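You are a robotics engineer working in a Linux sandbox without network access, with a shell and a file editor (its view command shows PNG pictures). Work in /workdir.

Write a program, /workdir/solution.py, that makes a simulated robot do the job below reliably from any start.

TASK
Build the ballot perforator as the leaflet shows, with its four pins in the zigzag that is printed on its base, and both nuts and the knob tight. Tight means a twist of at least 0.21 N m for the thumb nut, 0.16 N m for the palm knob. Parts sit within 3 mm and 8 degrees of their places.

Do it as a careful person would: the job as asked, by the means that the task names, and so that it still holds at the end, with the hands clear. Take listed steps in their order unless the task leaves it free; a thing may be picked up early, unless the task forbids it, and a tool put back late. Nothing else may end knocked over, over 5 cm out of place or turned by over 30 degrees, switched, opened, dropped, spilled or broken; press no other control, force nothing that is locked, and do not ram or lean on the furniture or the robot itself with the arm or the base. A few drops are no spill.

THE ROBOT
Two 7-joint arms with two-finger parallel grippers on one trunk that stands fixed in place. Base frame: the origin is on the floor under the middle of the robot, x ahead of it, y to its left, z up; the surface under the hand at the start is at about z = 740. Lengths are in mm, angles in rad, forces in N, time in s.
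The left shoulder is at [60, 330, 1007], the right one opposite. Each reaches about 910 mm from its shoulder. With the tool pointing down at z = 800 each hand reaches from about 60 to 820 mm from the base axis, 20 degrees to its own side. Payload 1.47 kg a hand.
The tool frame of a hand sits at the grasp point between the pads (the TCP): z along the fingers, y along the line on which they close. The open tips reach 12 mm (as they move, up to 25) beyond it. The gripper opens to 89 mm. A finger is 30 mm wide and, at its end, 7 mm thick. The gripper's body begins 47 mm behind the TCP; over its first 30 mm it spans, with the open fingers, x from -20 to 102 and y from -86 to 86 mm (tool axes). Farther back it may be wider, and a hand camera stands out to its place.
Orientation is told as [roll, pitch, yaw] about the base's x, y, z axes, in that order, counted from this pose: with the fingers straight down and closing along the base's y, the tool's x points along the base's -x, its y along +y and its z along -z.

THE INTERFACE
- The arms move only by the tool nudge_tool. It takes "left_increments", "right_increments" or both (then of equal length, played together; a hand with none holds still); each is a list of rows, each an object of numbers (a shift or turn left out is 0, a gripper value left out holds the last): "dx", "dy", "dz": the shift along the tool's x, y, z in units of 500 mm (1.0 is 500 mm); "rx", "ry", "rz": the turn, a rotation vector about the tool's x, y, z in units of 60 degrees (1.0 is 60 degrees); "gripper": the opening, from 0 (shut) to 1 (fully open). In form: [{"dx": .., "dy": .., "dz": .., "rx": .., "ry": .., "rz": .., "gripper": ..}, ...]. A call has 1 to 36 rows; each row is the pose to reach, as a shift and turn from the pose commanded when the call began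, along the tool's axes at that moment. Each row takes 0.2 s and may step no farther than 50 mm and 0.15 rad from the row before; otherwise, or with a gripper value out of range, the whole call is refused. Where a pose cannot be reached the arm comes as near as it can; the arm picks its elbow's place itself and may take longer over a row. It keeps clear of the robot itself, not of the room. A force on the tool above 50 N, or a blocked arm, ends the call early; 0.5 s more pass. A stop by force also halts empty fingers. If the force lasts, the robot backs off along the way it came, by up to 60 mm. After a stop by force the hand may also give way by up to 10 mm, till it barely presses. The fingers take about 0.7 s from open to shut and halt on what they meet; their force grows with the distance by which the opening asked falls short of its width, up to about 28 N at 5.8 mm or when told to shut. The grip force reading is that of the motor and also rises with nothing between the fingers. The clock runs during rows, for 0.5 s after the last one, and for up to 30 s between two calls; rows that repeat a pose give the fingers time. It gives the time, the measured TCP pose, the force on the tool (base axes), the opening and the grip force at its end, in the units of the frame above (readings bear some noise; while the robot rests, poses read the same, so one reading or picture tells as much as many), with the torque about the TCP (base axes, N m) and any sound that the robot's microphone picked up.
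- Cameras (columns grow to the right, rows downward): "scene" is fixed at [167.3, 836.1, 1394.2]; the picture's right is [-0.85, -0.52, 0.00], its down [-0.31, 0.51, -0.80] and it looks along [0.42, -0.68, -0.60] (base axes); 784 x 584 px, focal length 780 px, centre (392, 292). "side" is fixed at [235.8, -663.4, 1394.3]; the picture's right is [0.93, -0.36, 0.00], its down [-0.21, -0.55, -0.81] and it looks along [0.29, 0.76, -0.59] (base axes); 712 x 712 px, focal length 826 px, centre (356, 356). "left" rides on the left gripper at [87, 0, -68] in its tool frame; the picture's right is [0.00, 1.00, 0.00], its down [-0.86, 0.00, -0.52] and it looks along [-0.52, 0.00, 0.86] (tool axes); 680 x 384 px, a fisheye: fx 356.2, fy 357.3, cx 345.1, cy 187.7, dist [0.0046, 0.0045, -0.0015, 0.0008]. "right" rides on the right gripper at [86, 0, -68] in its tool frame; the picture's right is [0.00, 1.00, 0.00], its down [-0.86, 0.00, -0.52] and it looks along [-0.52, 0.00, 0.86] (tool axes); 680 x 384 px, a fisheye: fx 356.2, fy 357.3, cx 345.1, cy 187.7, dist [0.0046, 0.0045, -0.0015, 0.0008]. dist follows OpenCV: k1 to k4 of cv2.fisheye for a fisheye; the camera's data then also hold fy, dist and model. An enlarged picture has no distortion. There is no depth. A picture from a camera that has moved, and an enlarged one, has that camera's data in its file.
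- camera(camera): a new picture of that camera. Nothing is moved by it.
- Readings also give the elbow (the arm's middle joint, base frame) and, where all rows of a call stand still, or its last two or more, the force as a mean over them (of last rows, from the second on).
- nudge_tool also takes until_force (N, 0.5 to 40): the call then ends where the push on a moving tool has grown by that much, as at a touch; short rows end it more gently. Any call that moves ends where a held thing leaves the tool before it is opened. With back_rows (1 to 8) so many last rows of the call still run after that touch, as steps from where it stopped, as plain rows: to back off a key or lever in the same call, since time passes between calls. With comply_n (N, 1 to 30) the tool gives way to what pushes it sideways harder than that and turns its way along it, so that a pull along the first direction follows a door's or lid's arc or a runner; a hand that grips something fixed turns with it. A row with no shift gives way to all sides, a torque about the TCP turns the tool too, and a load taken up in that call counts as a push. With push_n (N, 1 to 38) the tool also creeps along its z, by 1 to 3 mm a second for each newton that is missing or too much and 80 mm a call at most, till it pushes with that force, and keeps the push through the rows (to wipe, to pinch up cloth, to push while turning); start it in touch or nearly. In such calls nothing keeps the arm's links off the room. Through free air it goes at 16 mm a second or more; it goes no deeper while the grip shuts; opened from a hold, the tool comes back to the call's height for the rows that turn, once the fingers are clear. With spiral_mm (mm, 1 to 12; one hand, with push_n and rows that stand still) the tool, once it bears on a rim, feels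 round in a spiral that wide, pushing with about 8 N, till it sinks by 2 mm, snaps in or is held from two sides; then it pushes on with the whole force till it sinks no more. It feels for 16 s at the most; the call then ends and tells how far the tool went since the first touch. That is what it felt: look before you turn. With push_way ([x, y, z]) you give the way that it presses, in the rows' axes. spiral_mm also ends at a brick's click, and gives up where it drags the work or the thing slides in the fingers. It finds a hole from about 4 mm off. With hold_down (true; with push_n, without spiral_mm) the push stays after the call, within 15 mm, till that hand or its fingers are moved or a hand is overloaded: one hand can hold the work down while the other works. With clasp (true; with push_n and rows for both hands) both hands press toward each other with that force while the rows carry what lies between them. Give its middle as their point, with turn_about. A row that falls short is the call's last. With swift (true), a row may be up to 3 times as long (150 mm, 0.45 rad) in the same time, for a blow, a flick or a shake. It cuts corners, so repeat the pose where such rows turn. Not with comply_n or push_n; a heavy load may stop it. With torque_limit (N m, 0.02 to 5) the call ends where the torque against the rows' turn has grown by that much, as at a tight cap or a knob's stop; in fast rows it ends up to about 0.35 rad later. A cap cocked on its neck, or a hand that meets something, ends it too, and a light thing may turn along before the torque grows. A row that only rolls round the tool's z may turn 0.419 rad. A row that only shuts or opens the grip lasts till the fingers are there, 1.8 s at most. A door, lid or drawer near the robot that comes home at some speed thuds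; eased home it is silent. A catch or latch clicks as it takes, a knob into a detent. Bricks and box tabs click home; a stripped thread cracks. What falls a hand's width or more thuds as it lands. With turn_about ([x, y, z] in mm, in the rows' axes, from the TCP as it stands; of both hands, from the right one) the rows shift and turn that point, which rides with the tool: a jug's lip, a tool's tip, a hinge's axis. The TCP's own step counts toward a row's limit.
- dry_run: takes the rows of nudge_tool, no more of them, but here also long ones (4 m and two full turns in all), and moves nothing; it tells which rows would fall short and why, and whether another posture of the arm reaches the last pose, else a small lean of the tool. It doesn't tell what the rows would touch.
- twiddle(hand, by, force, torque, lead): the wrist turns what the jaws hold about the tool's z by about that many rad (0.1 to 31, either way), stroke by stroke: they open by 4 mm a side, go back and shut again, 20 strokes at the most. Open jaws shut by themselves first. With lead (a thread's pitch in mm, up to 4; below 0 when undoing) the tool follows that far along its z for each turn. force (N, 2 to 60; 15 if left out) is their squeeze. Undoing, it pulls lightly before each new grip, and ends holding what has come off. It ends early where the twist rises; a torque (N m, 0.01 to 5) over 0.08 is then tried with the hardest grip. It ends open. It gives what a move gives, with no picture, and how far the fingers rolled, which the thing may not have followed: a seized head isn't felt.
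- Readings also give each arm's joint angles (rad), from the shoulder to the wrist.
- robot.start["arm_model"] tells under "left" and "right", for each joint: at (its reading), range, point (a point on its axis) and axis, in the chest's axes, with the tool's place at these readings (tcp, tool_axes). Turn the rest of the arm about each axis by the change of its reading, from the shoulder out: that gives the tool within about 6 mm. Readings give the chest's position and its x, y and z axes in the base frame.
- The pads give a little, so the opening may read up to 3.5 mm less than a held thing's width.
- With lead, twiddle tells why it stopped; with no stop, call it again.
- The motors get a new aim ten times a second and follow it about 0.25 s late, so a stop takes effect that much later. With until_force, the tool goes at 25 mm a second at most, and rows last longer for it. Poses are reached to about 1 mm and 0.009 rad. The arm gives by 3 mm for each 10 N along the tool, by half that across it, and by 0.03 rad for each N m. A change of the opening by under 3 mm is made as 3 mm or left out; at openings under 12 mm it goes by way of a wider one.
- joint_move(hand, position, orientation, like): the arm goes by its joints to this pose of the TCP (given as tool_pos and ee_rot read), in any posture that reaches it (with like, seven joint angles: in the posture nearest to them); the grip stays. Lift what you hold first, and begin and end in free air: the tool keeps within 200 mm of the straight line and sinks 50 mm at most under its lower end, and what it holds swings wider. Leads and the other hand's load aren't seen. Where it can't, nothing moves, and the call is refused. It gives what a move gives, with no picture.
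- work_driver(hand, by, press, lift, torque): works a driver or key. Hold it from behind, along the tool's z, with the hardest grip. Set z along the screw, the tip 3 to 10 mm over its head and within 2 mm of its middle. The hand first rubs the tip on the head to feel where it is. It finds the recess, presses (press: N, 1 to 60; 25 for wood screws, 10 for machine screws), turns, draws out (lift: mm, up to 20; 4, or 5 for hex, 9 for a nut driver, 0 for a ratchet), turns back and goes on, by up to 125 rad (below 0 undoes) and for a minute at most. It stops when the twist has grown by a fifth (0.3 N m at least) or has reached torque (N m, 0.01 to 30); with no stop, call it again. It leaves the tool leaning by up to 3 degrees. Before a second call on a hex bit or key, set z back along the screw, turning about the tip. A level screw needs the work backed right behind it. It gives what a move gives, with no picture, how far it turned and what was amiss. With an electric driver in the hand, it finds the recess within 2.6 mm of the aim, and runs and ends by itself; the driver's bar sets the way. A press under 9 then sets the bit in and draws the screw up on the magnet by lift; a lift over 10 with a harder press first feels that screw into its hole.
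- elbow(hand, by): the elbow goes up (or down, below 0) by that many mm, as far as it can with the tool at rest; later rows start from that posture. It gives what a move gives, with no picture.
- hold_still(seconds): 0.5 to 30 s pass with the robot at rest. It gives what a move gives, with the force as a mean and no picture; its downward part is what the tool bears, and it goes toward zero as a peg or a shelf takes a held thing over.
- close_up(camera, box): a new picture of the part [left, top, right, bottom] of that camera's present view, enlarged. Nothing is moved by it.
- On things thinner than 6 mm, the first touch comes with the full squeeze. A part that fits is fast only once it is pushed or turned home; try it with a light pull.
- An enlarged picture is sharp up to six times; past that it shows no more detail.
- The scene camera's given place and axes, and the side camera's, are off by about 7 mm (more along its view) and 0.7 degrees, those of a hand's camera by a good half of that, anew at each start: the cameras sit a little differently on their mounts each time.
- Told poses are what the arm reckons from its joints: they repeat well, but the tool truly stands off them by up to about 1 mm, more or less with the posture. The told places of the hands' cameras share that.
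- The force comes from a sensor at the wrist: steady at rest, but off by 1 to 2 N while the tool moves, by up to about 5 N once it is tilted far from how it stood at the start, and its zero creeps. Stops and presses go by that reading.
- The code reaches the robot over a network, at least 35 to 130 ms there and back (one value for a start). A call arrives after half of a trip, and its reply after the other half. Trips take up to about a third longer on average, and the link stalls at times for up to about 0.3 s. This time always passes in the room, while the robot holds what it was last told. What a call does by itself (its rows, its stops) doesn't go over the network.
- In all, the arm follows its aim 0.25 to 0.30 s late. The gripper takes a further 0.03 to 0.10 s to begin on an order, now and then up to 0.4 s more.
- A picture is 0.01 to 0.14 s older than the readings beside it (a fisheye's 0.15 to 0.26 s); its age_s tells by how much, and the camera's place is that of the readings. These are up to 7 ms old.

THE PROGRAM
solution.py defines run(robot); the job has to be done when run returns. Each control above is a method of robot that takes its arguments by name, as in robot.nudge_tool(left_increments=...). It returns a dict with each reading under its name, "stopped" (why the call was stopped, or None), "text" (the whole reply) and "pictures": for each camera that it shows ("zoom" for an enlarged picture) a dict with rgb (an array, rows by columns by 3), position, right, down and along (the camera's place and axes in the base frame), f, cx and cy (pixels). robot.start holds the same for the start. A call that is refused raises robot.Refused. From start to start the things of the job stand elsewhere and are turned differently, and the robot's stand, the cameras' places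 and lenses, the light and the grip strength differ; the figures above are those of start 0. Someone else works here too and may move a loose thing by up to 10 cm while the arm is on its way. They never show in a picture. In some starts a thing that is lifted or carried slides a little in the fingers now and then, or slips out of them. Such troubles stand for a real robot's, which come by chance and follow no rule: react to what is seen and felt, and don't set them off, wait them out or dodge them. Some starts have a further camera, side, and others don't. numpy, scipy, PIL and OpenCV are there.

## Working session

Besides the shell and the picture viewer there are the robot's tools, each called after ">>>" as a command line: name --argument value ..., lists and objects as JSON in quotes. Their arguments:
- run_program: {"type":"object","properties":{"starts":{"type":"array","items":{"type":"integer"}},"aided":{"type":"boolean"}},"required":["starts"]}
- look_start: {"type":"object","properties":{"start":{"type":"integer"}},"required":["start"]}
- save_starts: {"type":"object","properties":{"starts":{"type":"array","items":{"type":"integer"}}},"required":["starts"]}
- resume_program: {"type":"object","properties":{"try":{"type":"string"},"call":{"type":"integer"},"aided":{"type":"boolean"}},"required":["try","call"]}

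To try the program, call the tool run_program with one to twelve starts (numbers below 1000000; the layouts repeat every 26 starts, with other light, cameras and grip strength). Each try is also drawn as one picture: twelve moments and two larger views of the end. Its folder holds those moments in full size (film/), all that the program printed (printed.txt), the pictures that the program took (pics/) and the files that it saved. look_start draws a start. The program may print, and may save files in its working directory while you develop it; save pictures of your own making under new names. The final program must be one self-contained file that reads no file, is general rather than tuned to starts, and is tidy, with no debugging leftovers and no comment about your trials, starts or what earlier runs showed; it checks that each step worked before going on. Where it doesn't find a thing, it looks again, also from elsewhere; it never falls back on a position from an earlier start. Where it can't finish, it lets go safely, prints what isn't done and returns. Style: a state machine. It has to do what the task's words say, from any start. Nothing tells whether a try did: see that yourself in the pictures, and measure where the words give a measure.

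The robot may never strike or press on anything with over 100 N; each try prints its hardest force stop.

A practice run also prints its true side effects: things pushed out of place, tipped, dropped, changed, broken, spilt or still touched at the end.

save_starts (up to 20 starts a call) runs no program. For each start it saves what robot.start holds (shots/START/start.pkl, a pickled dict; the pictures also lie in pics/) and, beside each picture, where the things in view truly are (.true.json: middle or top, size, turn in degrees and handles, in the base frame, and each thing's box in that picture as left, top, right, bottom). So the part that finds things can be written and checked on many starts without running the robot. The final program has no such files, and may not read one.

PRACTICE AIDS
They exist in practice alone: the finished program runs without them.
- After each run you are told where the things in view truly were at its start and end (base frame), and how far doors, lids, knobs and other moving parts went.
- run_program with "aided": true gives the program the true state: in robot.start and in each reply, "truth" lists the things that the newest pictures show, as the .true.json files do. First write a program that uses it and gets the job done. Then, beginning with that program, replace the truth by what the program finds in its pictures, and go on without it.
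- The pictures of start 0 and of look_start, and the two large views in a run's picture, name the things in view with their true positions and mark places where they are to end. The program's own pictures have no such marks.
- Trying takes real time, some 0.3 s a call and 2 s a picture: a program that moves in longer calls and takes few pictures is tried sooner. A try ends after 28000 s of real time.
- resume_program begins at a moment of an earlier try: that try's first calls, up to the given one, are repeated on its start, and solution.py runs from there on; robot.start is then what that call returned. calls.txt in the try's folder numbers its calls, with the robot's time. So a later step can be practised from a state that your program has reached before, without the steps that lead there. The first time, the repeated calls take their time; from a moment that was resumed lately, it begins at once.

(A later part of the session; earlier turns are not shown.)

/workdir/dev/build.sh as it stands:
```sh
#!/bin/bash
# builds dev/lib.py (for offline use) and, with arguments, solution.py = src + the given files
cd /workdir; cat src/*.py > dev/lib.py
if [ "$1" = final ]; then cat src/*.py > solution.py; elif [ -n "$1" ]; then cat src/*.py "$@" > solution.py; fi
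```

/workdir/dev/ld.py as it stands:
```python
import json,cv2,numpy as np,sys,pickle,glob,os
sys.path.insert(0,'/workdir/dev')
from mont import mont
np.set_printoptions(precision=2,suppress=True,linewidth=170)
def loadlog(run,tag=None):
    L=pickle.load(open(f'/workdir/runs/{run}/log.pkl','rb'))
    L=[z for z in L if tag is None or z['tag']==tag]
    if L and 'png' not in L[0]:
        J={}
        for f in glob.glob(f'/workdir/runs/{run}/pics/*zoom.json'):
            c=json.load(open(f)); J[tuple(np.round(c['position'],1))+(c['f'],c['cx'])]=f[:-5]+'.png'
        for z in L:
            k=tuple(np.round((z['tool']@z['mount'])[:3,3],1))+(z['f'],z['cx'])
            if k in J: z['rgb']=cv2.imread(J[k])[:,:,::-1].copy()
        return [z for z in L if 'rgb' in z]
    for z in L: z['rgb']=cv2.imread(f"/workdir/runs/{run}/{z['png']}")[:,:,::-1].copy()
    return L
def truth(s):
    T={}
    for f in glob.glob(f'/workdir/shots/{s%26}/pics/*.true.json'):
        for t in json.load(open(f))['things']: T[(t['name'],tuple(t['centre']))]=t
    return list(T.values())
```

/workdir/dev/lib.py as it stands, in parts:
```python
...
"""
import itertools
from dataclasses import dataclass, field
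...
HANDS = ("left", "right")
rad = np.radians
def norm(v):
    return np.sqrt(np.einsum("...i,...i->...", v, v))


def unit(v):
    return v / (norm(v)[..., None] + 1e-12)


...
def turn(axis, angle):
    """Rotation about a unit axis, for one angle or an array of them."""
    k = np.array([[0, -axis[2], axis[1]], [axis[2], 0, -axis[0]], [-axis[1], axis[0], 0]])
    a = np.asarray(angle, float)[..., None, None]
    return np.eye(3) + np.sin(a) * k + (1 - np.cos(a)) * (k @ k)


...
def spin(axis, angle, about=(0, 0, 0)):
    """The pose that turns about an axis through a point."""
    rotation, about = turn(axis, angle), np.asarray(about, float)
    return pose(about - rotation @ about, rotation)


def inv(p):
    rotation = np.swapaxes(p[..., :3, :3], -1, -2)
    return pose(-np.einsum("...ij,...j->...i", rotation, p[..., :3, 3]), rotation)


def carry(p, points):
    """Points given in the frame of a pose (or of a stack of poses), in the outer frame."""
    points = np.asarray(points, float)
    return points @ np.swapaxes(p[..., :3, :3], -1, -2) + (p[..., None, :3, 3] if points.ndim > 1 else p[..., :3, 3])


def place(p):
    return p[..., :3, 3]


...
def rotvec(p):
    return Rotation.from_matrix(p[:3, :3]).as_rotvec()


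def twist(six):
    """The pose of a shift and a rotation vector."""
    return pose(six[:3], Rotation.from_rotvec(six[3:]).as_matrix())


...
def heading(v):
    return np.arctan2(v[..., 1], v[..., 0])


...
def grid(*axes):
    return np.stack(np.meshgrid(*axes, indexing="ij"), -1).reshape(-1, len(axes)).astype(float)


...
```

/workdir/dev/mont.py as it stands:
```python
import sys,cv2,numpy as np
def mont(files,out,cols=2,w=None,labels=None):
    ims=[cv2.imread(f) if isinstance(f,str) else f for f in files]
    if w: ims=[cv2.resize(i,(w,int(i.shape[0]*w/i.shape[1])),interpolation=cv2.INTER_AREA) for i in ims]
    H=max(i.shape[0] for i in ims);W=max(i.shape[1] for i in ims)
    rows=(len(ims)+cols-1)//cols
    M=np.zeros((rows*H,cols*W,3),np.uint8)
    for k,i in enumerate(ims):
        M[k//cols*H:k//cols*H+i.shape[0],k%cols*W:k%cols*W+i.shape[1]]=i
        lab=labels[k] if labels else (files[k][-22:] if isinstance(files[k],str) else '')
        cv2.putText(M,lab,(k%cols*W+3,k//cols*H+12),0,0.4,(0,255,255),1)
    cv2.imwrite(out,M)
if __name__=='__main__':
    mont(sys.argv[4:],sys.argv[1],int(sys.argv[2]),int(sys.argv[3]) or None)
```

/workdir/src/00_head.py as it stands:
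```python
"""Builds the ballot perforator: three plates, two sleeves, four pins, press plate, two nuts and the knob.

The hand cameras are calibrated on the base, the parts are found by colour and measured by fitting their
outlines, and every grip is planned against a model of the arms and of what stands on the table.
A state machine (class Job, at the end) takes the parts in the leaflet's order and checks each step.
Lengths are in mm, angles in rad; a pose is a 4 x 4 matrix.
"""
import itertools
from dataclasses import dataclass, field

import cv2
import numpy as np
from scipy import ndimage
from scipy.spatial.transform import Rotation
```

View /workdir/v/a.png

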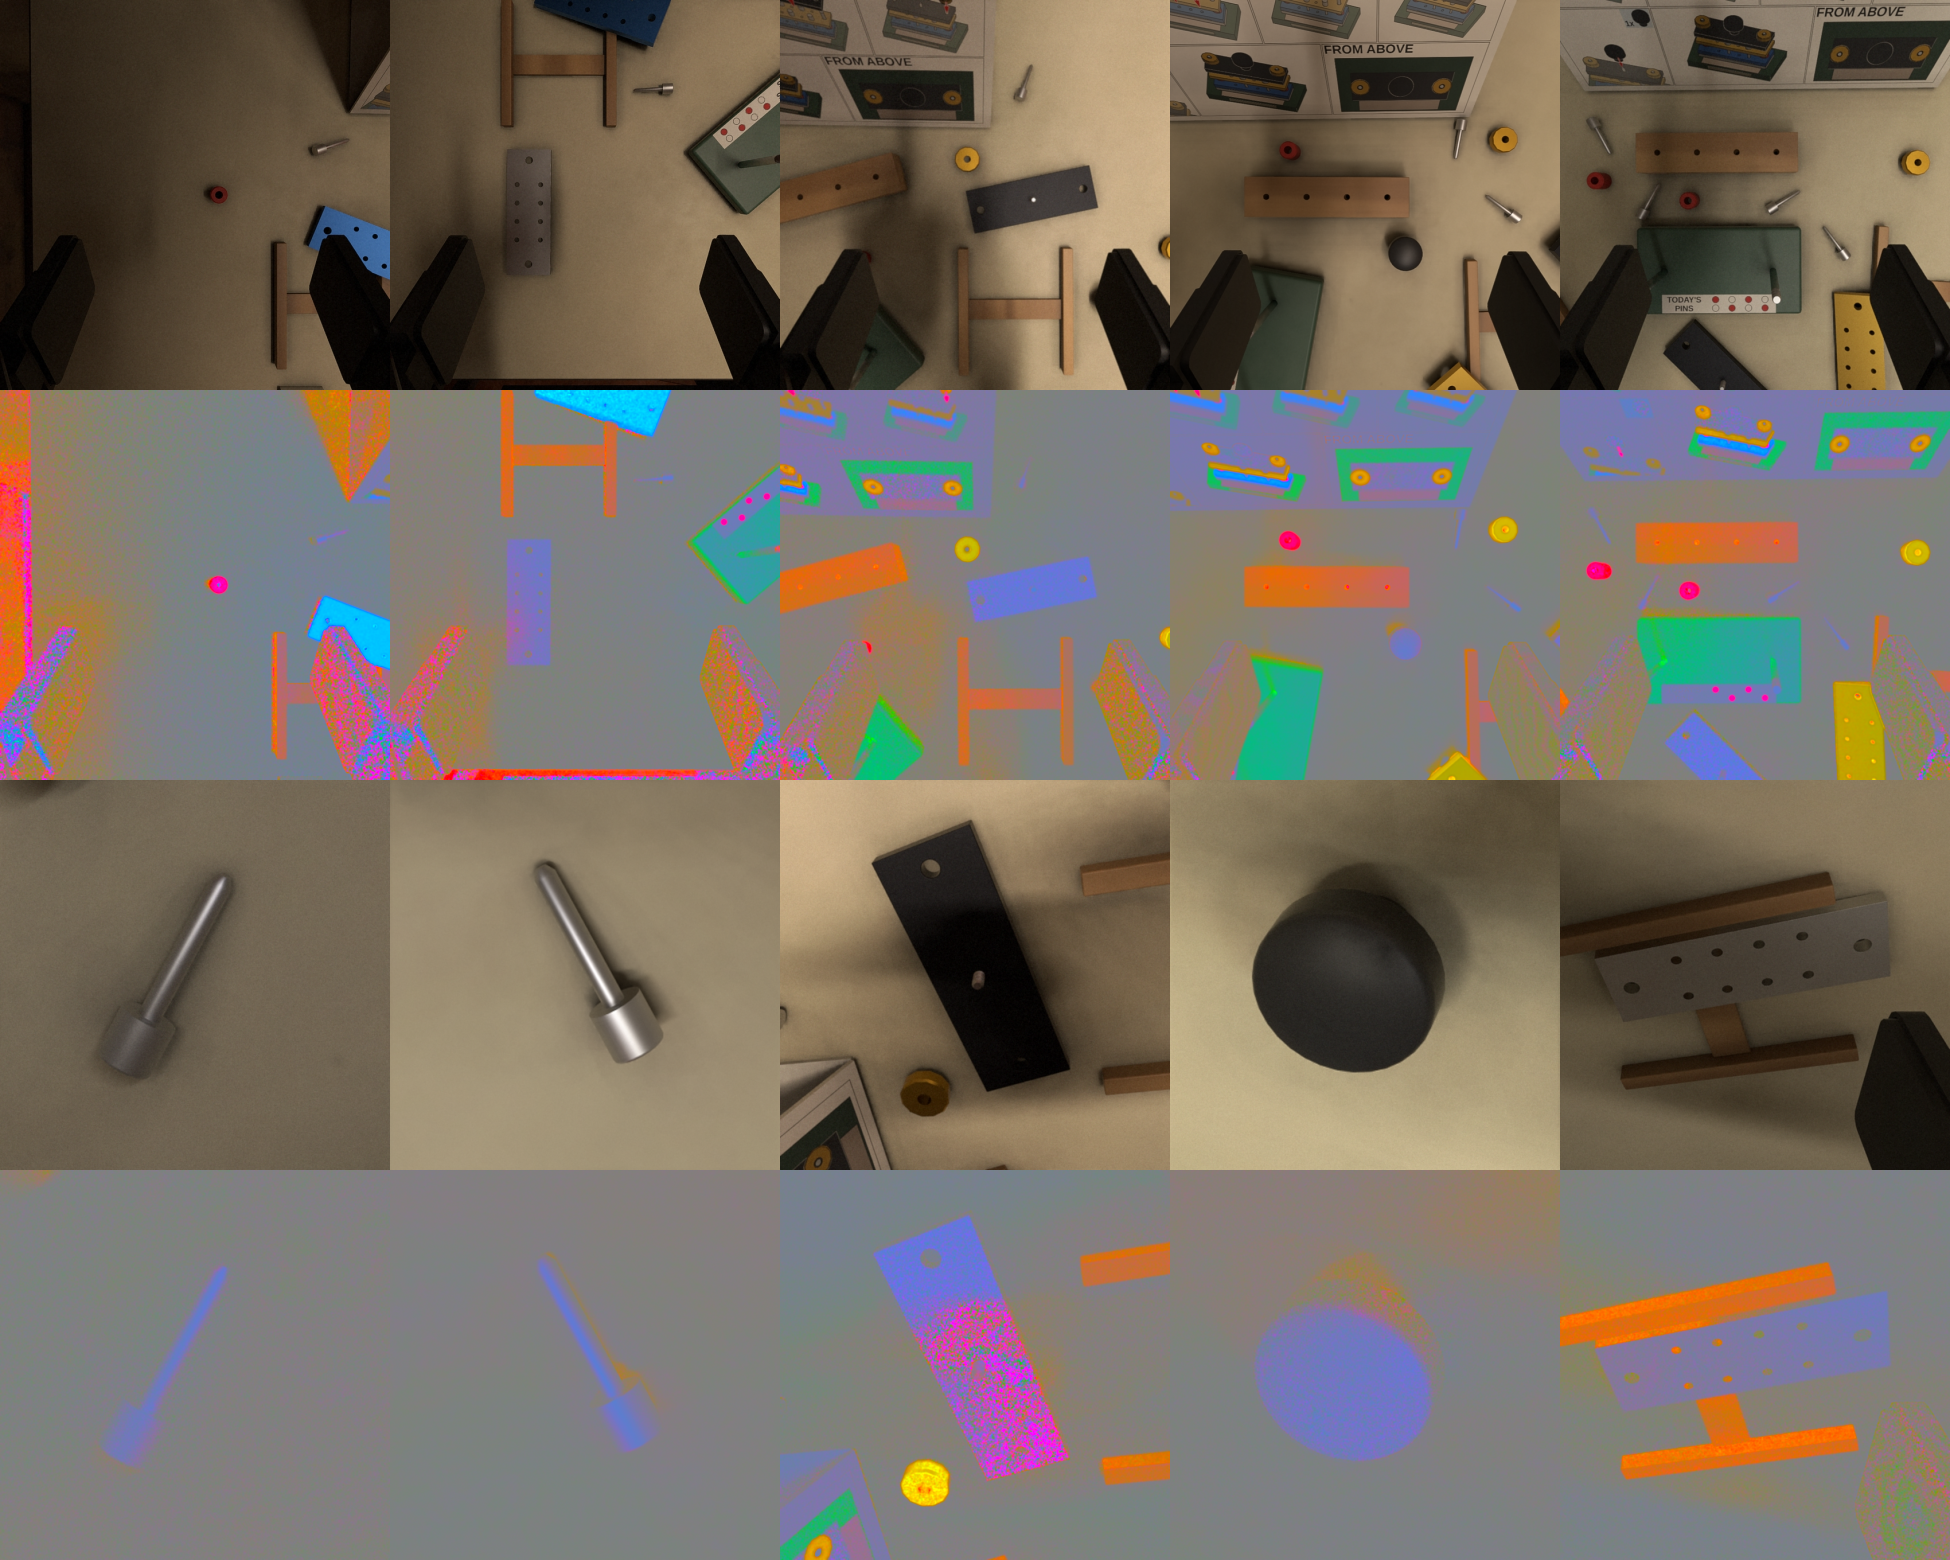

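```bash
cd /workdir && cat > src/30_shapes.py <<'E'
# ---------------------------------------------------------------------------------------------- solids

CREASE = 0.6  # how much an edge inside the outline counts


def line(a, b, step, weight):
    """Samples of a straight edge, as rows of point, direction and weight."""
    n = max(1, round(norm(b - a) / step))
    along = (np.arange(n)[:, None] + 0.5) / n
    return np.c_[a + along * (b - a), np.tile(unit(b - a), (n, 1)), np.full(n, weight)]


def circle(centre, radius, step, weight=1.0):
    angles = np.linspace(0, 2 * np.pi, max(10, round(2 * np.pi * radius / step)), endpoint=False)
    out = np.c_[np.cos(angles), np.sin(angles), 0 * angles]
    return np.c_[centre + radius * out, np.cross(Z, out), np.full(len(out), weight)]


def slab(start, way, low, high):
    way = np.where(np.abs(way) < 1e-9, 1e-9, way)
    a, b = (low - start) / way, (high - start) / way
    return np.minimum(a, b), np.maximum(a, b)


class Box:
    """A block between two corners, with rounded edges if it has a fillet."""

    def __init__(self, low, high, fillet=0.0, frame=np.eye(4)):
        low, high = np.minimum(low, high), np.maximum(low, high)
        self.frame, self.half, self.fillet = frame @ pose((low + high) / 2), (high - low) / 2, fillet
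        self.hull = carry(self.frame, grid(*[(-1, 1)] * 3) * self.half)

    def entry(self, start, way, grow):
        """How far along rays the solid, grown by some mm, begins (infinite where they miss it)."""
        near, far = slab(carry(inv(self.frame), start), way @ self.frame[:3, :3], -self.half - grow, self.half + grow)
        near, far = near.max(-1), far.min(-1)
        return np.where((near < far) & (far > 0), near, np.inf)

    def edges(self, eye, step):
        eye, half, rows = carry(inv(self.frame), eye), self.half - self.fillet, []
        for k, (s, t) in itertools.product(range(3), grid((-1, 1), (-1, 1))):
            along, first, second = np.roll(np.eye(3), -k, 0) * [[1], [s], [t]]
            middle = (first + second) * half
            faces = int((eye - middle) @ first > self.fillet) + int((eye - middle) @ second > self.fillet)
            if faces == 1 or (faces == 2 and not self.fillet):
                out = unit(np.cross(along, eye - middle))
                middle = middle + self.fillet * out * np.sign(out @ (first + second))
                rows.append(line(middle - along * half, middle + along * half, step, 1.0 if faces == 1 else CREASE))
        rows = np.concatenate(rows + [np.zeros((0, 7))])
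        return np.c_[carry(self.frame, rows[:, :3]), rows[:, 3:6] @ self.frame[:3, :3].T, rows[:, 6]]

    def skin(self, step):
        """Points that cover the surface."""
        points = grid(*[np.linspace(-1, 1, int(2 * h / step) + 2) for h in self.half])
        return carry(self.frame, points[np.abs(points).max(1) == 1] * self.half)


class Lathe:
    """A turned solid along z; its profile lists (radius, height) from the bottom up."""

    def __init__(self, profile, at=(0, 0), smooth=False):
        self.profile, self.at, self.smooth = np.array(profile, float), np.array([*at, 0.0]), smooth
        self.hull = self.skin(4.0)

    def entry(self, start, way, grow):
        start, first = start - self.at, np.inf
        a = np.sum(way[..., :2] ** 2, -1) + 1e-12
        b, c = np.sum(start[..., :2] * way[..., :2], -1), np.sum(start[..., :2] ** 2, -1)
        for (r0, z0), (r1, z1) in itertools.pairwise(self.profile):
            if z1 > z0:
                root = np.sqrt(np.maximum(b * b - a * (c - ((min if grow < 0 else max)(r0, r1) + grow) ** 2), 0))
                near, far = slab(start[..., 2], way[..., 2], z0 - grow, z1 + grow)
                near, far = np.maximum(near, (-b - root) / a), np.minimum(far, (-b + root) / a)
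                first = np.minimum(first, np.where((near < far) & (far > 0), near, np.inf))
        return first

    def edges(self, eye, step):
        eye, rows = eye - self.at, []
        normals = np.vstack([(0, -1), unit(np.diff(self.profile, axis=0)[:, ::-1] * (1, -1)), (0, 1)])
        for (r, z), below, above in zip(self.profile, normals, normals[1:]):
            ring = circle(Z * z, r, step)
            sight = np.c_[ring[:, :2] @ eye[:2] / r - r, np.full(len(ring), eye[2] - z)]
            faces = (sight @ below > 0).astype(int) + (sight @ above > 0)
            convex = below[0] * above[1] > below[1] * above[0]
            ring[:, 6] = np.choose(faces, (0.0, float(convex), 0.0 if self.smooth else CREASE))
            rows.append(ring[ring[:, 6] > 0])
        for ((r0, z0), (r1, z1)), (out, up) in zip(itertools.pairwise(self.profile), normals[1:]):
            cosine = (r0 - up * (eye[2] - z0) / out) / (norm(eye[:2]) + 1e-9) if out > 0 else 2
            for side in (1, -1) if abs(cosine) < 1 else ():
                spoke = turn(Z, heading(eye) + side * np.arccos(cosine)) @ X
                rows.append(line(r0 * spoke + z0 * Z, r1 * spoke + z1 * Z, step, 1.0))
        return np.concatenate(rows) + np.r_[self.at, 0, 0, 0, 0]

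    def skin(self, step):
        rings = [np.linspace(a, b, int(norm(b - a) / step) + 2) for a, b in itertools.pairwise(self.profile)]
        return np.concatenate([circle(self.at + Z * z, r, step)[:, :3] for r, z in np.unique(np.vstack(rings), axis=0)])


class Marks:
    """Circles (x, y, radius) and a rectangle on a face that looks up or down: holes and print."""

    def __init__(self, height, circles, rectangle=None, facing=1):
        self.height, self.circles, self.rectangle, self.facing = height, circles, rectangle, facing

    def edges(self, eye, step):
        rows = [np.zeros((0, 7))]
        if (eye[2] - self.height) * self.facing > 0.15 * norm(eye):
            rows += [circle(np.array([x, y, self.height]), r, 0.6 * step) for x, y, r in self.circles]
            if self.rectangle:
                corners = grid(*self.rectangle, [self.height])[[0, 1, 3, 2, 0]]
                rows += [line(a, b, step, 1.0) for a, b in itertools.pairwise(corners)]
        return np.concatenate(rows)


E
cat > src/35_parts.py <<'E'
# ---------------------------------------------------------------------------------------------- the kit

@dataclass(eq=False)
class Kind:
    """A sort of thing: its shape, its colour and the ways in which it can lie on the table."""
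    name: str
    colour: str
    solids: list
    marks: list = field(default_factory=list)
    rests: list = field(default_factory=lambda: [np.eye(4)])

    def __post_init__(self):
        self.hull = np.concatenate([solid.hull for solid in self.solids])
        self.middle = (self.hull.min(0) + self.hull.max(0)) / 2
        self.size = norm(np.ptp(self.hull, axis=0))
        self.round = isinstance(self.solids[0], Lathe)

    def entry(self, where, start, way, grow):
        start, way = carry(inv(where), start), way @ where[:3, :3]
        return np.min([solid.entry(start, way, grow) for solid in self.solids], 0)


POST_X, POST_Y, POST_TOP, BASE_TOP = 60.0, 12.0, 105.0, 20.0
PIN_HOLES = grid((-33, -11, 11, 33), (-14, 14))
LABEL_DOTS = grid((-4.2, 14.6, 33.4, 52.2), (-42.6, -32.9))
POST_BORES = [(x, 0, 4.5) for x in (-POST_X, POST_X)]
PIN_TIP = np.array([0, 0, -40.0])


def drilled_plate(name, colour, thickness):
    holes = POST_BORES + [(x, y, 3.0) for x, y in PIN_HOLES]
    return Kind(name, colour, [Box((-75, -26, 0), (75, 26, thickness))], [Marks(thickness, holes)])


BASE = Kind("base", "green",
            [Box((-95, -50, 0), (95, 50, BASE_TOP), fillet=4)]
            + [Lathe([(4, BASE_TOP), (4, POST_TOP - 2), (3, POST_TOP)], (x, POST_Y)) for x in (-POST_X, POST_X)],
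            [Marks(BASE_TOP, [(x, y, 3.8) for x, y in LABEL_DOTS], ((-65, 65), (-48, -28)))])
DIE = drilled_plate("die plate", "grey", 8)
GUIDE = drilled_plate("guide plate", "blue", 10)
CARRIER = drilled_plate("pin plate", "yellow", 8)
PRESS = Kind("press plate", "black",
             [Box((-75, -26, 13), (75, 26, 21)), Lathe([(3, 21), (3, 32), (2.2, 33)])],
             [Marks(21, POST_BORES)])
SLEEVE = Kind("buffer sleeve", "red", [Lathe([(9, 0), (10, 1), (10, 19), (9, 20)])], [Marks(20, [(0, 0, 4.6)])])
PIN = Kind("marking pin", "steel", [Lathe([(1.2, -40), (2.5, -37.5), (2.5, -6), (6, -6), (6, 6)])],
           rests=[pose(Z * 6.7, turn(Y, rad(83)))])
NUT = Kind("thumb nut", "yellow", [Lathe([(9, 0), (9, 4), (14.75, 4), (14.75, 13), (13.75, 14)])],
           [Marks(14, [(0, 0, 4.2)])])
KNOB = Kind("palm knob", "black", [Lathe([(9, 0), (9, 14), (19, 18), (19, 28), (12, 31), (3, 32)], smooth=True)])
REST = Kind("plate rest", "wood",
            [Box((56, -75, 0), (68, 75, 12)), Box((-56, -75, 0), (-68, 75, 12)), Box((-56, -12, 0), (56, 12, 4))])
BLOCK = Kind("pin block", "wood", [Box((-90, -22, 0), (90, 22, 30))],
             [Marks(30, [(x, 0, 3.2) for x in (-66, -22, 22, 66)])])
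LEAFLET = Kind("leaflet", "paper", [Box((-210, 0, 0), (210, 2, 300), frame=spin(X, rad(-28)))])
PLATES = (DIE, GUIDE, CARRIER, PRESS)


def tip_reach(opening):
    """How far the finger tips stand beyond the TCP: they advance on their links as they close."""
    return np.sqrt(54.7 ** 2 - (opening / 2 - 9.35) ** 2) - 30.04


@functools.cache
def gripper(opening):
    """The hand at an opening, in the tool frame; its first four solids are the fingers."""
    tip, y, sides = tip_reach(opening), opening / 2, (1, -1)
    solids = [Box((-16, s * y, tip - 40), (16, s * (y + 6.5), tip)) for s in sides]
    solids += [Box((-8, s * (y + 6), tip - 42), (8, s * (y + 13), tip - 8)) for s in sides]
    for s in sides:
        link = pose((0, s * (y + 10), tip - 46), turn(X, s * rad(45)))
        solids += [Box((-15, s * min(y + 2, 30), -50), (15, s * (y + 16), tip - 39)),
                   Box((-9, -7, -22), (9, 7, 0), frame=link),
                   Box((-6, s * (y + 22), -90), (6, s * min(y + 52, 87), tip - 57))]
    solids += [Box((-25, -51, -90), (25, 51, -47)), Box((-36, -51, -160), (36, 51, -90)),
               Box((-56, -17, -121), (-30, 17, -80)), Box((-45, -55, -235), (45, 55, -160)),
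               Box((-13, -13, -28), (13, 13, -2), frame=pose((86, 0, -68), turn(Y, rad(-31)))),
               Box((-70, -6, -28), (0, 6, -16), frame=pose((86, 0, -68), turn(Y, rad(-33))))]
    return Kind("gripper", "black", solids)


@dataclass(eq=False)
class Thing:
    kind: Kind
    pose: np.ndarray

    @property
    def middle(self):
        return carry(self.pose, self.kind.middle)


E
sed -i 's/^import itertools/import functools\nimport itertools/' src/00_head.py
cat > src/40_vision.py <<'E'
# ---------------------------------------------------------------------------------------------- pictures

@dataclass
class Camera:
    """A hand's camera: where it is said to sit, where it was measured to sit, and how it sees the table's colour."""
    told: np.ndarray
    mount: np.ndarray
    table_hue: np.ndarray = None


def log_colours(rgb, floor):
    """Lightness, redness and blueness on a log scale, so that shade changes the first one only."""
    red, green, blue = np.moveaxis(np.log(rgb.astype(np.float32) + floor), -1, 0)
    return np.dstack([(red + green + blue) / 3, red - green, blue - green])


def sample(image, pixels):
    pixels = pixels.astype(np.float32)
    return cv2.remap(image, pixels[..., 0], pixels[..., 1], cv2.INTER_LINEAR, borderMode=cv2.BORDER_REPLICATE)


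class View:
    """One enlarged picture of a hand's camera."""

    def __init__(self, picture, camera, tool, opening):
        self.rgb, self.f = picture["rgb"], picture["f"]
        self.centre = np.array([picture["cx"], picture["cy"]]) - 0.5
        self.camera, self.tool = camera, tool
        self.fingers = Thing(Kind("fingers", "black", gripper(round(opening)).solids[:11]), tool)
        self.colours = log_colours(self.rgb, 14.0)

    @property
    def pose(self):
        return self.tool @ self.camera.mount

    def project(self, points):
        local = carry(inv(self.pose), points)
        return self.centre + self.f * local[..., :2] / np.maximum(local[..., 2:], 1.0)

    def rays(self, pixels):
        return np.concatenate([(pixels - self.centre) / self.f, np.ones_like(pixels[..., :1])], -1) @ self.pose[:3, :3].T

    def holds(self, pixels, border=4):
        return np.all((pixels > border) & (pixels < np.array(self.rgb.shape[1::-1]) - 1 - border), -1)


def visible_edges(thing, eye, others, step):
    """Samples of the edges of a thing that can be seen from a point: places, directions and weights."""
    kind, local = thing.kind, carry(inv(thing.pose), eye)
    rows = np.concatenate([item.edges(local, step) for item in kind.solids + kind.marks])
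    points = carry(thing.pose, rows[:, :3])
    way, far = unit(points - eye), norm(points - eye)
    free = kind.entry(thing.pose, eye, way, -0.15) > far
    for other in others:
        offset = other.middle - eye
        if other is not thing and np.any(norm(np.cross(way, offset)) < other.kind.size / 2 + 2):
            free &= other.kind.entry(other.pose, eye, way, 0.7) > far - 2.5
    return points[free], rows[free, 3:6] @ thing.pose[:3, :3].T, rows[free, 6]


class Probe:
    """The edges that a picture shows within some mm to either side of a thing's expected edges."""

    def __init__(self, thing, view, others, reach):
        eye = place(view.pose)
        points, ways, weights = visible_edges(thing, eye, [*others, view.fingers], thing.kind.size / 60)
        pixels = view.project(points)
        inside = view.holds(pixels)
        points, ways, pixels, self.weights = points[inside], ways[inside], pixels[inside], weights[inside]
        self.view, self.points, self.normals = view, points, unit(np.cross(ways, points - eye))
        self.pixel = carry(inv(view.pose), thing.middle)[2].clip(30) / view.f
        self.step = max(0.7 * self.pixel, reach / 40)
        count = int(reach / self.step) + 7
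        self.offsets = np.arange(-count, count + 1) * self.step
        self.strength = self.found = np.zeros((0, len(self.offsets)))
        if len(points):
            self.scan(pixels, unit(view.project(points + 0.1 * ways) - pixels))

    def scan(self, pixels, along):
        across = along[:, ::-1] * (1, -1)
        across = across * np.sum((self.view.project(self.points + self.normals) - pixels) * across, 1)[:, None]
        coarse = self.step / self.pixel
        image = cv2.GaussianBlur(self.view.colours, (0, 0), 0.5 * coarse) if coarse > 1.2 else self.view.colours
        spots = pixels[:, None] + self.offsets[:, None] * across[:, None]
        profile = np.mean([sample(image, spots + k * along[:, None]) for k in (-3, -1.5, 0, 1.5, 3)], 0)
        sharp, soft = (ndimage.gaussian_filter1d(profile, width, 1, order=1) for width in (1.2, 4.0))
        slope = norm((sharp - soft) * (1, 1.5, 1.5)) * (np.sum(sharp * (sharp - soft), -1) > 0)
        before, after = np.roll(slope, 1, 1), np.roll(slope, -1, 1)
        peak = (slope > before) & (slope >= after) & self.view.holds(spots, 2)
        peak[:, :3] = peak[:, -3:] = False
        above_noise = np.maximum(slope - 0.003, 0)
        self.strength = peak * above_noise / (above_noise + 0.012)
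        self.found = self.offsets + peak * self.step * (after - before) / (4 * slope - 2 * before - 2 * after + 1e-9)

    def motion(self, frame):
        """How far each sample moves across its edge for a small shift and turn of the thing, in a frame's axes."""
        normals = self.normals @ frame[:3, :3]
        return np.c_[normals, np.cross(carry(inv(frame), self.points), normals)]

    def nearest(self, expected, tolerance):
        """For each sample the most likely edge near its expected offset, and how much it counts."""
        tolerance = max(tolerance, 0.8 * self.pixel)
        merit = self.strength * np.exp(-0.5 * ((self.found - np.reshape(expected, (-1, 1))) / tolerance) ** 2)
        rows, best = np.arange(len(merit)), merit.argmax(1)
        return self.found[rows, best], merit[rows, best] * self.weights

    def merits(self, shifts, tolerance):
        """The support for each of many sets of offsets."""
        span = np.arange(-int(2.5 * tolerance / self.step) - 1, int(2.5 * tolerance / self.step) + 2)
        bell = -0.5 * (span * self.step / max(tolerance, self.step)) ** 2
        table = np.exp(ndimage.grey_dilation(np.log(self.strength + 1e-3), structure=bell[None]))
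        table[:, [0, -1]] = 0
        columns = np.clip(np.rint((shifts - self.offsets[0]) / self.step), 0, table.shape[1] - 1).astype(int)
        return table[np.arange(len(table)), columns] @ self.weights


EDGE_NOISE = 0.5  # mm; more than one sample's scatter, since neighbours err together


def settle(probes, motions, start, spread, pull, tolerances):
    """Robust least squares: the change that brings the samples onto edges, drawn lightly toward `pull`."""
    change = start
    for tolerance in tolerances:
        normal, right = np.diag(spread ** -2.0), pull / spread ** 2
        for probe, motion in zip(probes, motions):
            found, weight = probe.nearest(motion @ change, tolerance)
            normal = normal + motion.T * weight @ motion / EDGE_NOISE ** 2
            right = right + motion.T * weight @ found / EDGE_NOISE ** 2
        change = np.linalg.solve(normal, right)
    return change


def search(probes, motions, spread, reach):
    """A narrowing random search for the change with the most support."""
    random = np.random.default_rng(0)
    changes = random.normal(size=(700, len(spread))) * spread * random.uniform(0, 1.2, (700, 1))
    for tolerance in reach * np.geomspace(0.16, 0.04, 6):
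        merit = sum(probe.merits(changes @ motion.T, tolerance) for probe, motion in zip(probes, motions))
        merit = merit * (1 - 0.004 * np.sum((changes / spread) ** 2, 1))
        best = changes[np.argsort(-merit)[:30]]
        a, b, c = best[random.integers(30, size=(3, 400))]
        changes = np.vstack([best, a + (b - c) * random.uniform(0, 0.8, (400, len(spread)))])
    return best[0]


def support(probes):
    """The share of the expected edges that the pictures show, from 0 to 1."""
    return (sum(probe.nearest(0.0, 0.35)[1].sum() for probe in probes)
            / (sum(probe.weights.sum() for probe in probes) + 5))


def fit(thing, views, others, reach, spread, axes=np.eye(3)):
    """The pose near a thing's own that best explains the pictures, and its support.

    spread says how far it may be off (three shifts, three turns in degrees, along the given axes).
    """
    spread = np.r_[spread[:3], rad(spread[3:])] + 1e-5
    trial, total = Thing(thing.kind, thing.pose), np.zeros(6)
    others = [other for other in others if other is not thing]
    for share in (1.0, 0.4, 0.15, 0.0):
        near = max(share * reach, 1.0)
        probes = [Probe(trial, view, others, near) for view in views]
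        frame = pose(trial.middle, axes)
        motions = [probe.motion(frame) for probe in probes]
        change = search(probes, motions, share * spread, near) if near > 1 else np.zeros(6)
        change = settle(probes, motions, change, spread, -total, [max(0.3, 0.06 * near)] * 2 + [0.2] * 2)
        trial.pose, total = frame @ twist(change) @ inv(frame) @ trial.pose, total + change
    return trial.pose, support([Probe(trial, view, others, 1.0) for view in views])


def calibrate(camera, things, views, others):
    """Finds where the camera truly sits, together with the places of level things that it saw from all sides."""
    spread = np.r_[[5.0] * 3, [0.012] * 3, np.tile([10, 10, 10, 1e-5, 1e-5, 0.1], len(things))]
    marks = []
    for (k, thing), view in itertools.product(enumerate(things), views):
        seen, quality = fit(thing, [view], others, 20, (7, 7, 4, 0.6, 0.6, 2))
        probe = Probe(Thing(thing.kind, seen), view, [other for other in others if other is not thing], 1.0)
        found, weight = probe.nearest(0.0, 0.3)
        if quality > 0.35:
            edge = probe.points + found[:, None] * probe.normals
            marks.append((k, view, carry(inv(seen), probe.points), carry(inv(view.pose), edge),
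                          probe.normals @ view.pose[:3, :3], weight))
    total, misses = np.zeros(len(spread)), [np.inf]
    for tolerance in (50, 50, 2, 1, 0.5, 0.5) if marks else ():
        normal, right, misses = np.diag(spread ** -2.0), -total / spread ** 2, []
        for k, view, model, edge, normals, weight in marks:
            points, normals = carry(things[k].pose, model), normals @ view.pose[:3, :3].T
            miss = np.sum((carry(view.pose, edge) - points) * normals, 1)
            motion = np.zeros((len(miss), len(spread)))
            for columns, frame, sign in ((0, view.pose, -1), (6 * k + 6, things[k].pose, 1)):
                local = normals @ frame[:3, :3]
                motion[:, columns:columns + 6] = sign * np.c_[local, np.cross(carry(inv(frame), points), local)]
            misses.append(np.sqrt(np.average(miss ** 2, weights=weight)))
            weight = weight / (1 + (misses[-1] / tolerance) ** 2) / EDGE_NOISE ** 2
            normal, right = normal + motion.T * weight @ motion, right + motion.T * weight @ miss
        change = np.linalg.solve(normal, right)
        total += change
        camera.mount = camera.mount @ twist(change[:6])
        for thing, six in zip(things, change[6:].reshape(-1, 6)):
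            thing.pose = thing.pose @ twist(six)
    return np.array(misses)


E
cat >> dev/ld.py <<'E'
from lib import *
import lib
KINDS={'perforator base':BASE,'die plate':DIE,'guide plate':GUIDE,'pin plate':CARRIER,'press plate':PRESS,'marking pin':PIN,'buffer sleeve':SLEEVE,'thumb nut':NUT,'palm knob':KNOB,'plate rest':REST,'pin block':BLOCK}
def views(run,tag=None,cams=None):
    L=loadlog(run,tag); cams={} if cams is None else cams; V=[]
    for z in L:
        c=cams.setdefault(z['hand'],Camera(z['mount'],z['mount']))
        v=View(z,c,z['tool'],z['w']); v.tag=z['tag']; v.hand=z['hand']; v.z=z; V.append(v)
    return V,cams
def tthing(t):
    k=KINDS[t['name']]; return Thing(k,pose(np.array(t['centre'])-Z*t['size'][2]/2,turn(Z,rad(t['yaw']))))
def draw(v,things,others=(),crop=None,gamma=.6,size=None):
    im=(255*(v.rgb[:,:,::-1]/255.)**gamma).astype(np.uint8).copy(); o=np.zeros(2); s=1
    if crop is not None:
        p=v.project(carry(crop.pose,crop.kind.hull)); c=(p.min(0)+p.max(0))/2; h=np.ptp(p,axis=0).max()*.58; o=c-h; size=size or 680; s=size/(2*h)
        im=cv2.warpAffine(im,np.array([[s,0,-o[0]*s],[0,s,-o[1]*s]]),(size,size),flags=cv2.INTER_CUBIC)
    for t in things:
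        P,_,w=visible_edges(t,place(v.pose),[*others,v.fingers],t.kind.size/60)
        for p,k in zip((v.project(P)-o)*s,w):
            if np.abs(p).max()<5000: cv2.circle(im,(int(p[0]*16),int(p[1]*16)),12,(0,255,0) if k==1 else (255,0,255),-1,cv2.LINE_AA,4)
    return im
E
dev/build.sh; cat > dev/t_cal.py <<'E'
from ld import *; import time
out={}
for s in range(12):
    V,cams=views(f'007_start{s}','base'); t=[t for t in truth(s) if 'base' in t['name']][0]; B={}
    for h in HANDS:
        b=tthing(t); t0=time.time(); m=calibrate(cams[h],[b],[v for v in V if v.hand==h],[]); D=inv(cams[h].told)@cams[h].mount; B[h]=b.pose
        print(s,h,m,place(D),np.degrees(rotvec(D)),place(b.pose)-[*t['centre'][:2],740],'%.2f'%(np.degrees(heading(b.pose[:3,0]))-t['yaw']),'%.1fs'%(time.time()-t0))
    out[s]=({h:(c.told,c.mount) for h,c in cams.items()},B)
pickle.dump(out,open('/workdir/dev/cal.pkl','wb'))
E
cd dev; python3 t_cal.py
```

```text
0 left [0.67 0.52 0.68 0.29] [-5.69 -0.42  3.46] [-0.02  0.48 -0.32] [ 0.6  -0.36 -2.46] 0.73 0.4s
0 right [0.6  0.56 0.35 0.55] [ -5.53   4.29 -10.42] [ 0.3   0.48 -0.44] [-0.46 -1.48  6.07] 0.61 0.5s
1 left [0.83 0.51 0.29 0.27] [-1.04  3.91 -2.79] [-0.05  0.03 -0.04] [ 0.5  -0.65 -1.13] -0.37 0.5s
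1 right [0.67 0.9  0.63 0.39] [-4.59  0.47  6.67] [0.42 0.09 0.62] [ 3.07  0.7  -7.97] -0.03 0.4s
2 left [0.88 0.3  0.46 0.62] [-10.26  -2.8  -15.55] [ 0.35  1.03 -3.92] [-1.4  -0.77 13.58] 3.85 0.4s
2 right [0.51 1.22 0.64 1.59] [-2.83  6.1  -4.16] [0.3  0.49 1.22] [ 0.77 -1.3   0.42] -0.84 0.3s
3 left [1.15 0.43 3.66 0.74] [-9.7  -2.88  0.4 ] [-0.16  0.72 -0.55] [-0.26 -0.89 -5.48] 1.49 0.3s
3 right [2.15 0.34 0.31 0.42] [  2.95   7.77 -10.57] [-0.09 -0.13  0.78] [-2.   -0.85 10.94] -1.38 0.3s
4 left [0.3  1.06 0.67 0.57] [ -2.21  -4.04 -10.88] [-1.04  0.62 -1.67] [-1.35  1.25  8.79] -357.42 0.5s
4 right [0.21 0.45 1.99 1.51] [ 8.41  5.76 -0.35] [ 0.07 -0.64  1.17] [-1.85 -1.13  1.37] -1.04 0.4s
5 left [0.38 0.72 0.43 1.09] [-1.34 -0.5   0.24] [-0.15 -0.17 -1.25] [0.71 1.62 2.55] 1.35 0.3s
5 right [1.14 0.53 0.45 1.22] [6.6  4.03 2.33] [ 0.56 -0.77  1.5 ] [-0.91  0.89 -5.08] -2.15 0.4s
6 left [0.87 1.87 0.58 0.5 ] [-4.71  1.94 -4.69] [ 0.28  1.08 -0.47] [ 0.23 -0.91  0.78] 0.46 0.5s
6 right [0.31 0.4  0.45 0.67] [1.28 0.47 2.31] [-0.13  0.3   0.32] [-0.59 -0.35 -0.54] 0.47 0.4s
7 left [0.37 0.41 0.65 0.32] [-0.08  2.11 -9.5 ] [ 0.12  0.21 -1.03] [1.48 0.17 2.15] 0.93 0.3s
7 right [0.29 0.21 0.2  0.35] [ 0.89 -3.53  2.43] [-0.52  0.36 -0.33] [ 0.46  1.13 -1.53] 0.93 0.5s
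8 left [0.19 0.28 1.57] [ -1.98  -3.37 -10.52] [ 0.02  0.72 -1.06] [-0.38  0.5   2.29] 1.14 0.5s
8 right [0.34 0.38 0.43 0.8 ] [ 7.42 -2.2  -2.48] [-0.7  -0.2   0.27] [ 1.79 -0.99  0.22] -0.54 0.4s
9 left [0.33 0.34 0.38 1.14] [-3.01 -2.51  1.3 ] [-0.05  0.09 -0.53] [ 0.07  1.24 -0.23] 0.76 0.4s
9 right [0.8  0.35 0.31 0.24] [ 1.05  5.66 -0.93] [ 0.76  0.56 -0.93] [-1.54  0.29  3.  ] 0.97 0.4s
10 left [0.27 0.44 0.32 0.24] [-3.06  3.06 -0.17] [ 0.44  0.43 -0.48] [ 1.15  0.25 -0.17] 0.89 0.4s
10 right [1.02 0.39 0.57 1.06] [ -0.95   4.26 -18.66] [0.24 0.06 1.45] [ 1.   -0.49  1.19] -1.29 0.4s
11 left [0.7  0.57 0.38 0.79] [ 1.18 -3.3   0.98] [-0.56  0.36  0.82] [ 0.34  0.19 -5.09] -0.30 0.5s
11 right [8.29 0.51 0.38 0.34] [ 5.97 -2.9  -3.17] [-0.01 -0.81  2.33] [ 0.76  0.83 -2.04] -1.86 0.4s
```

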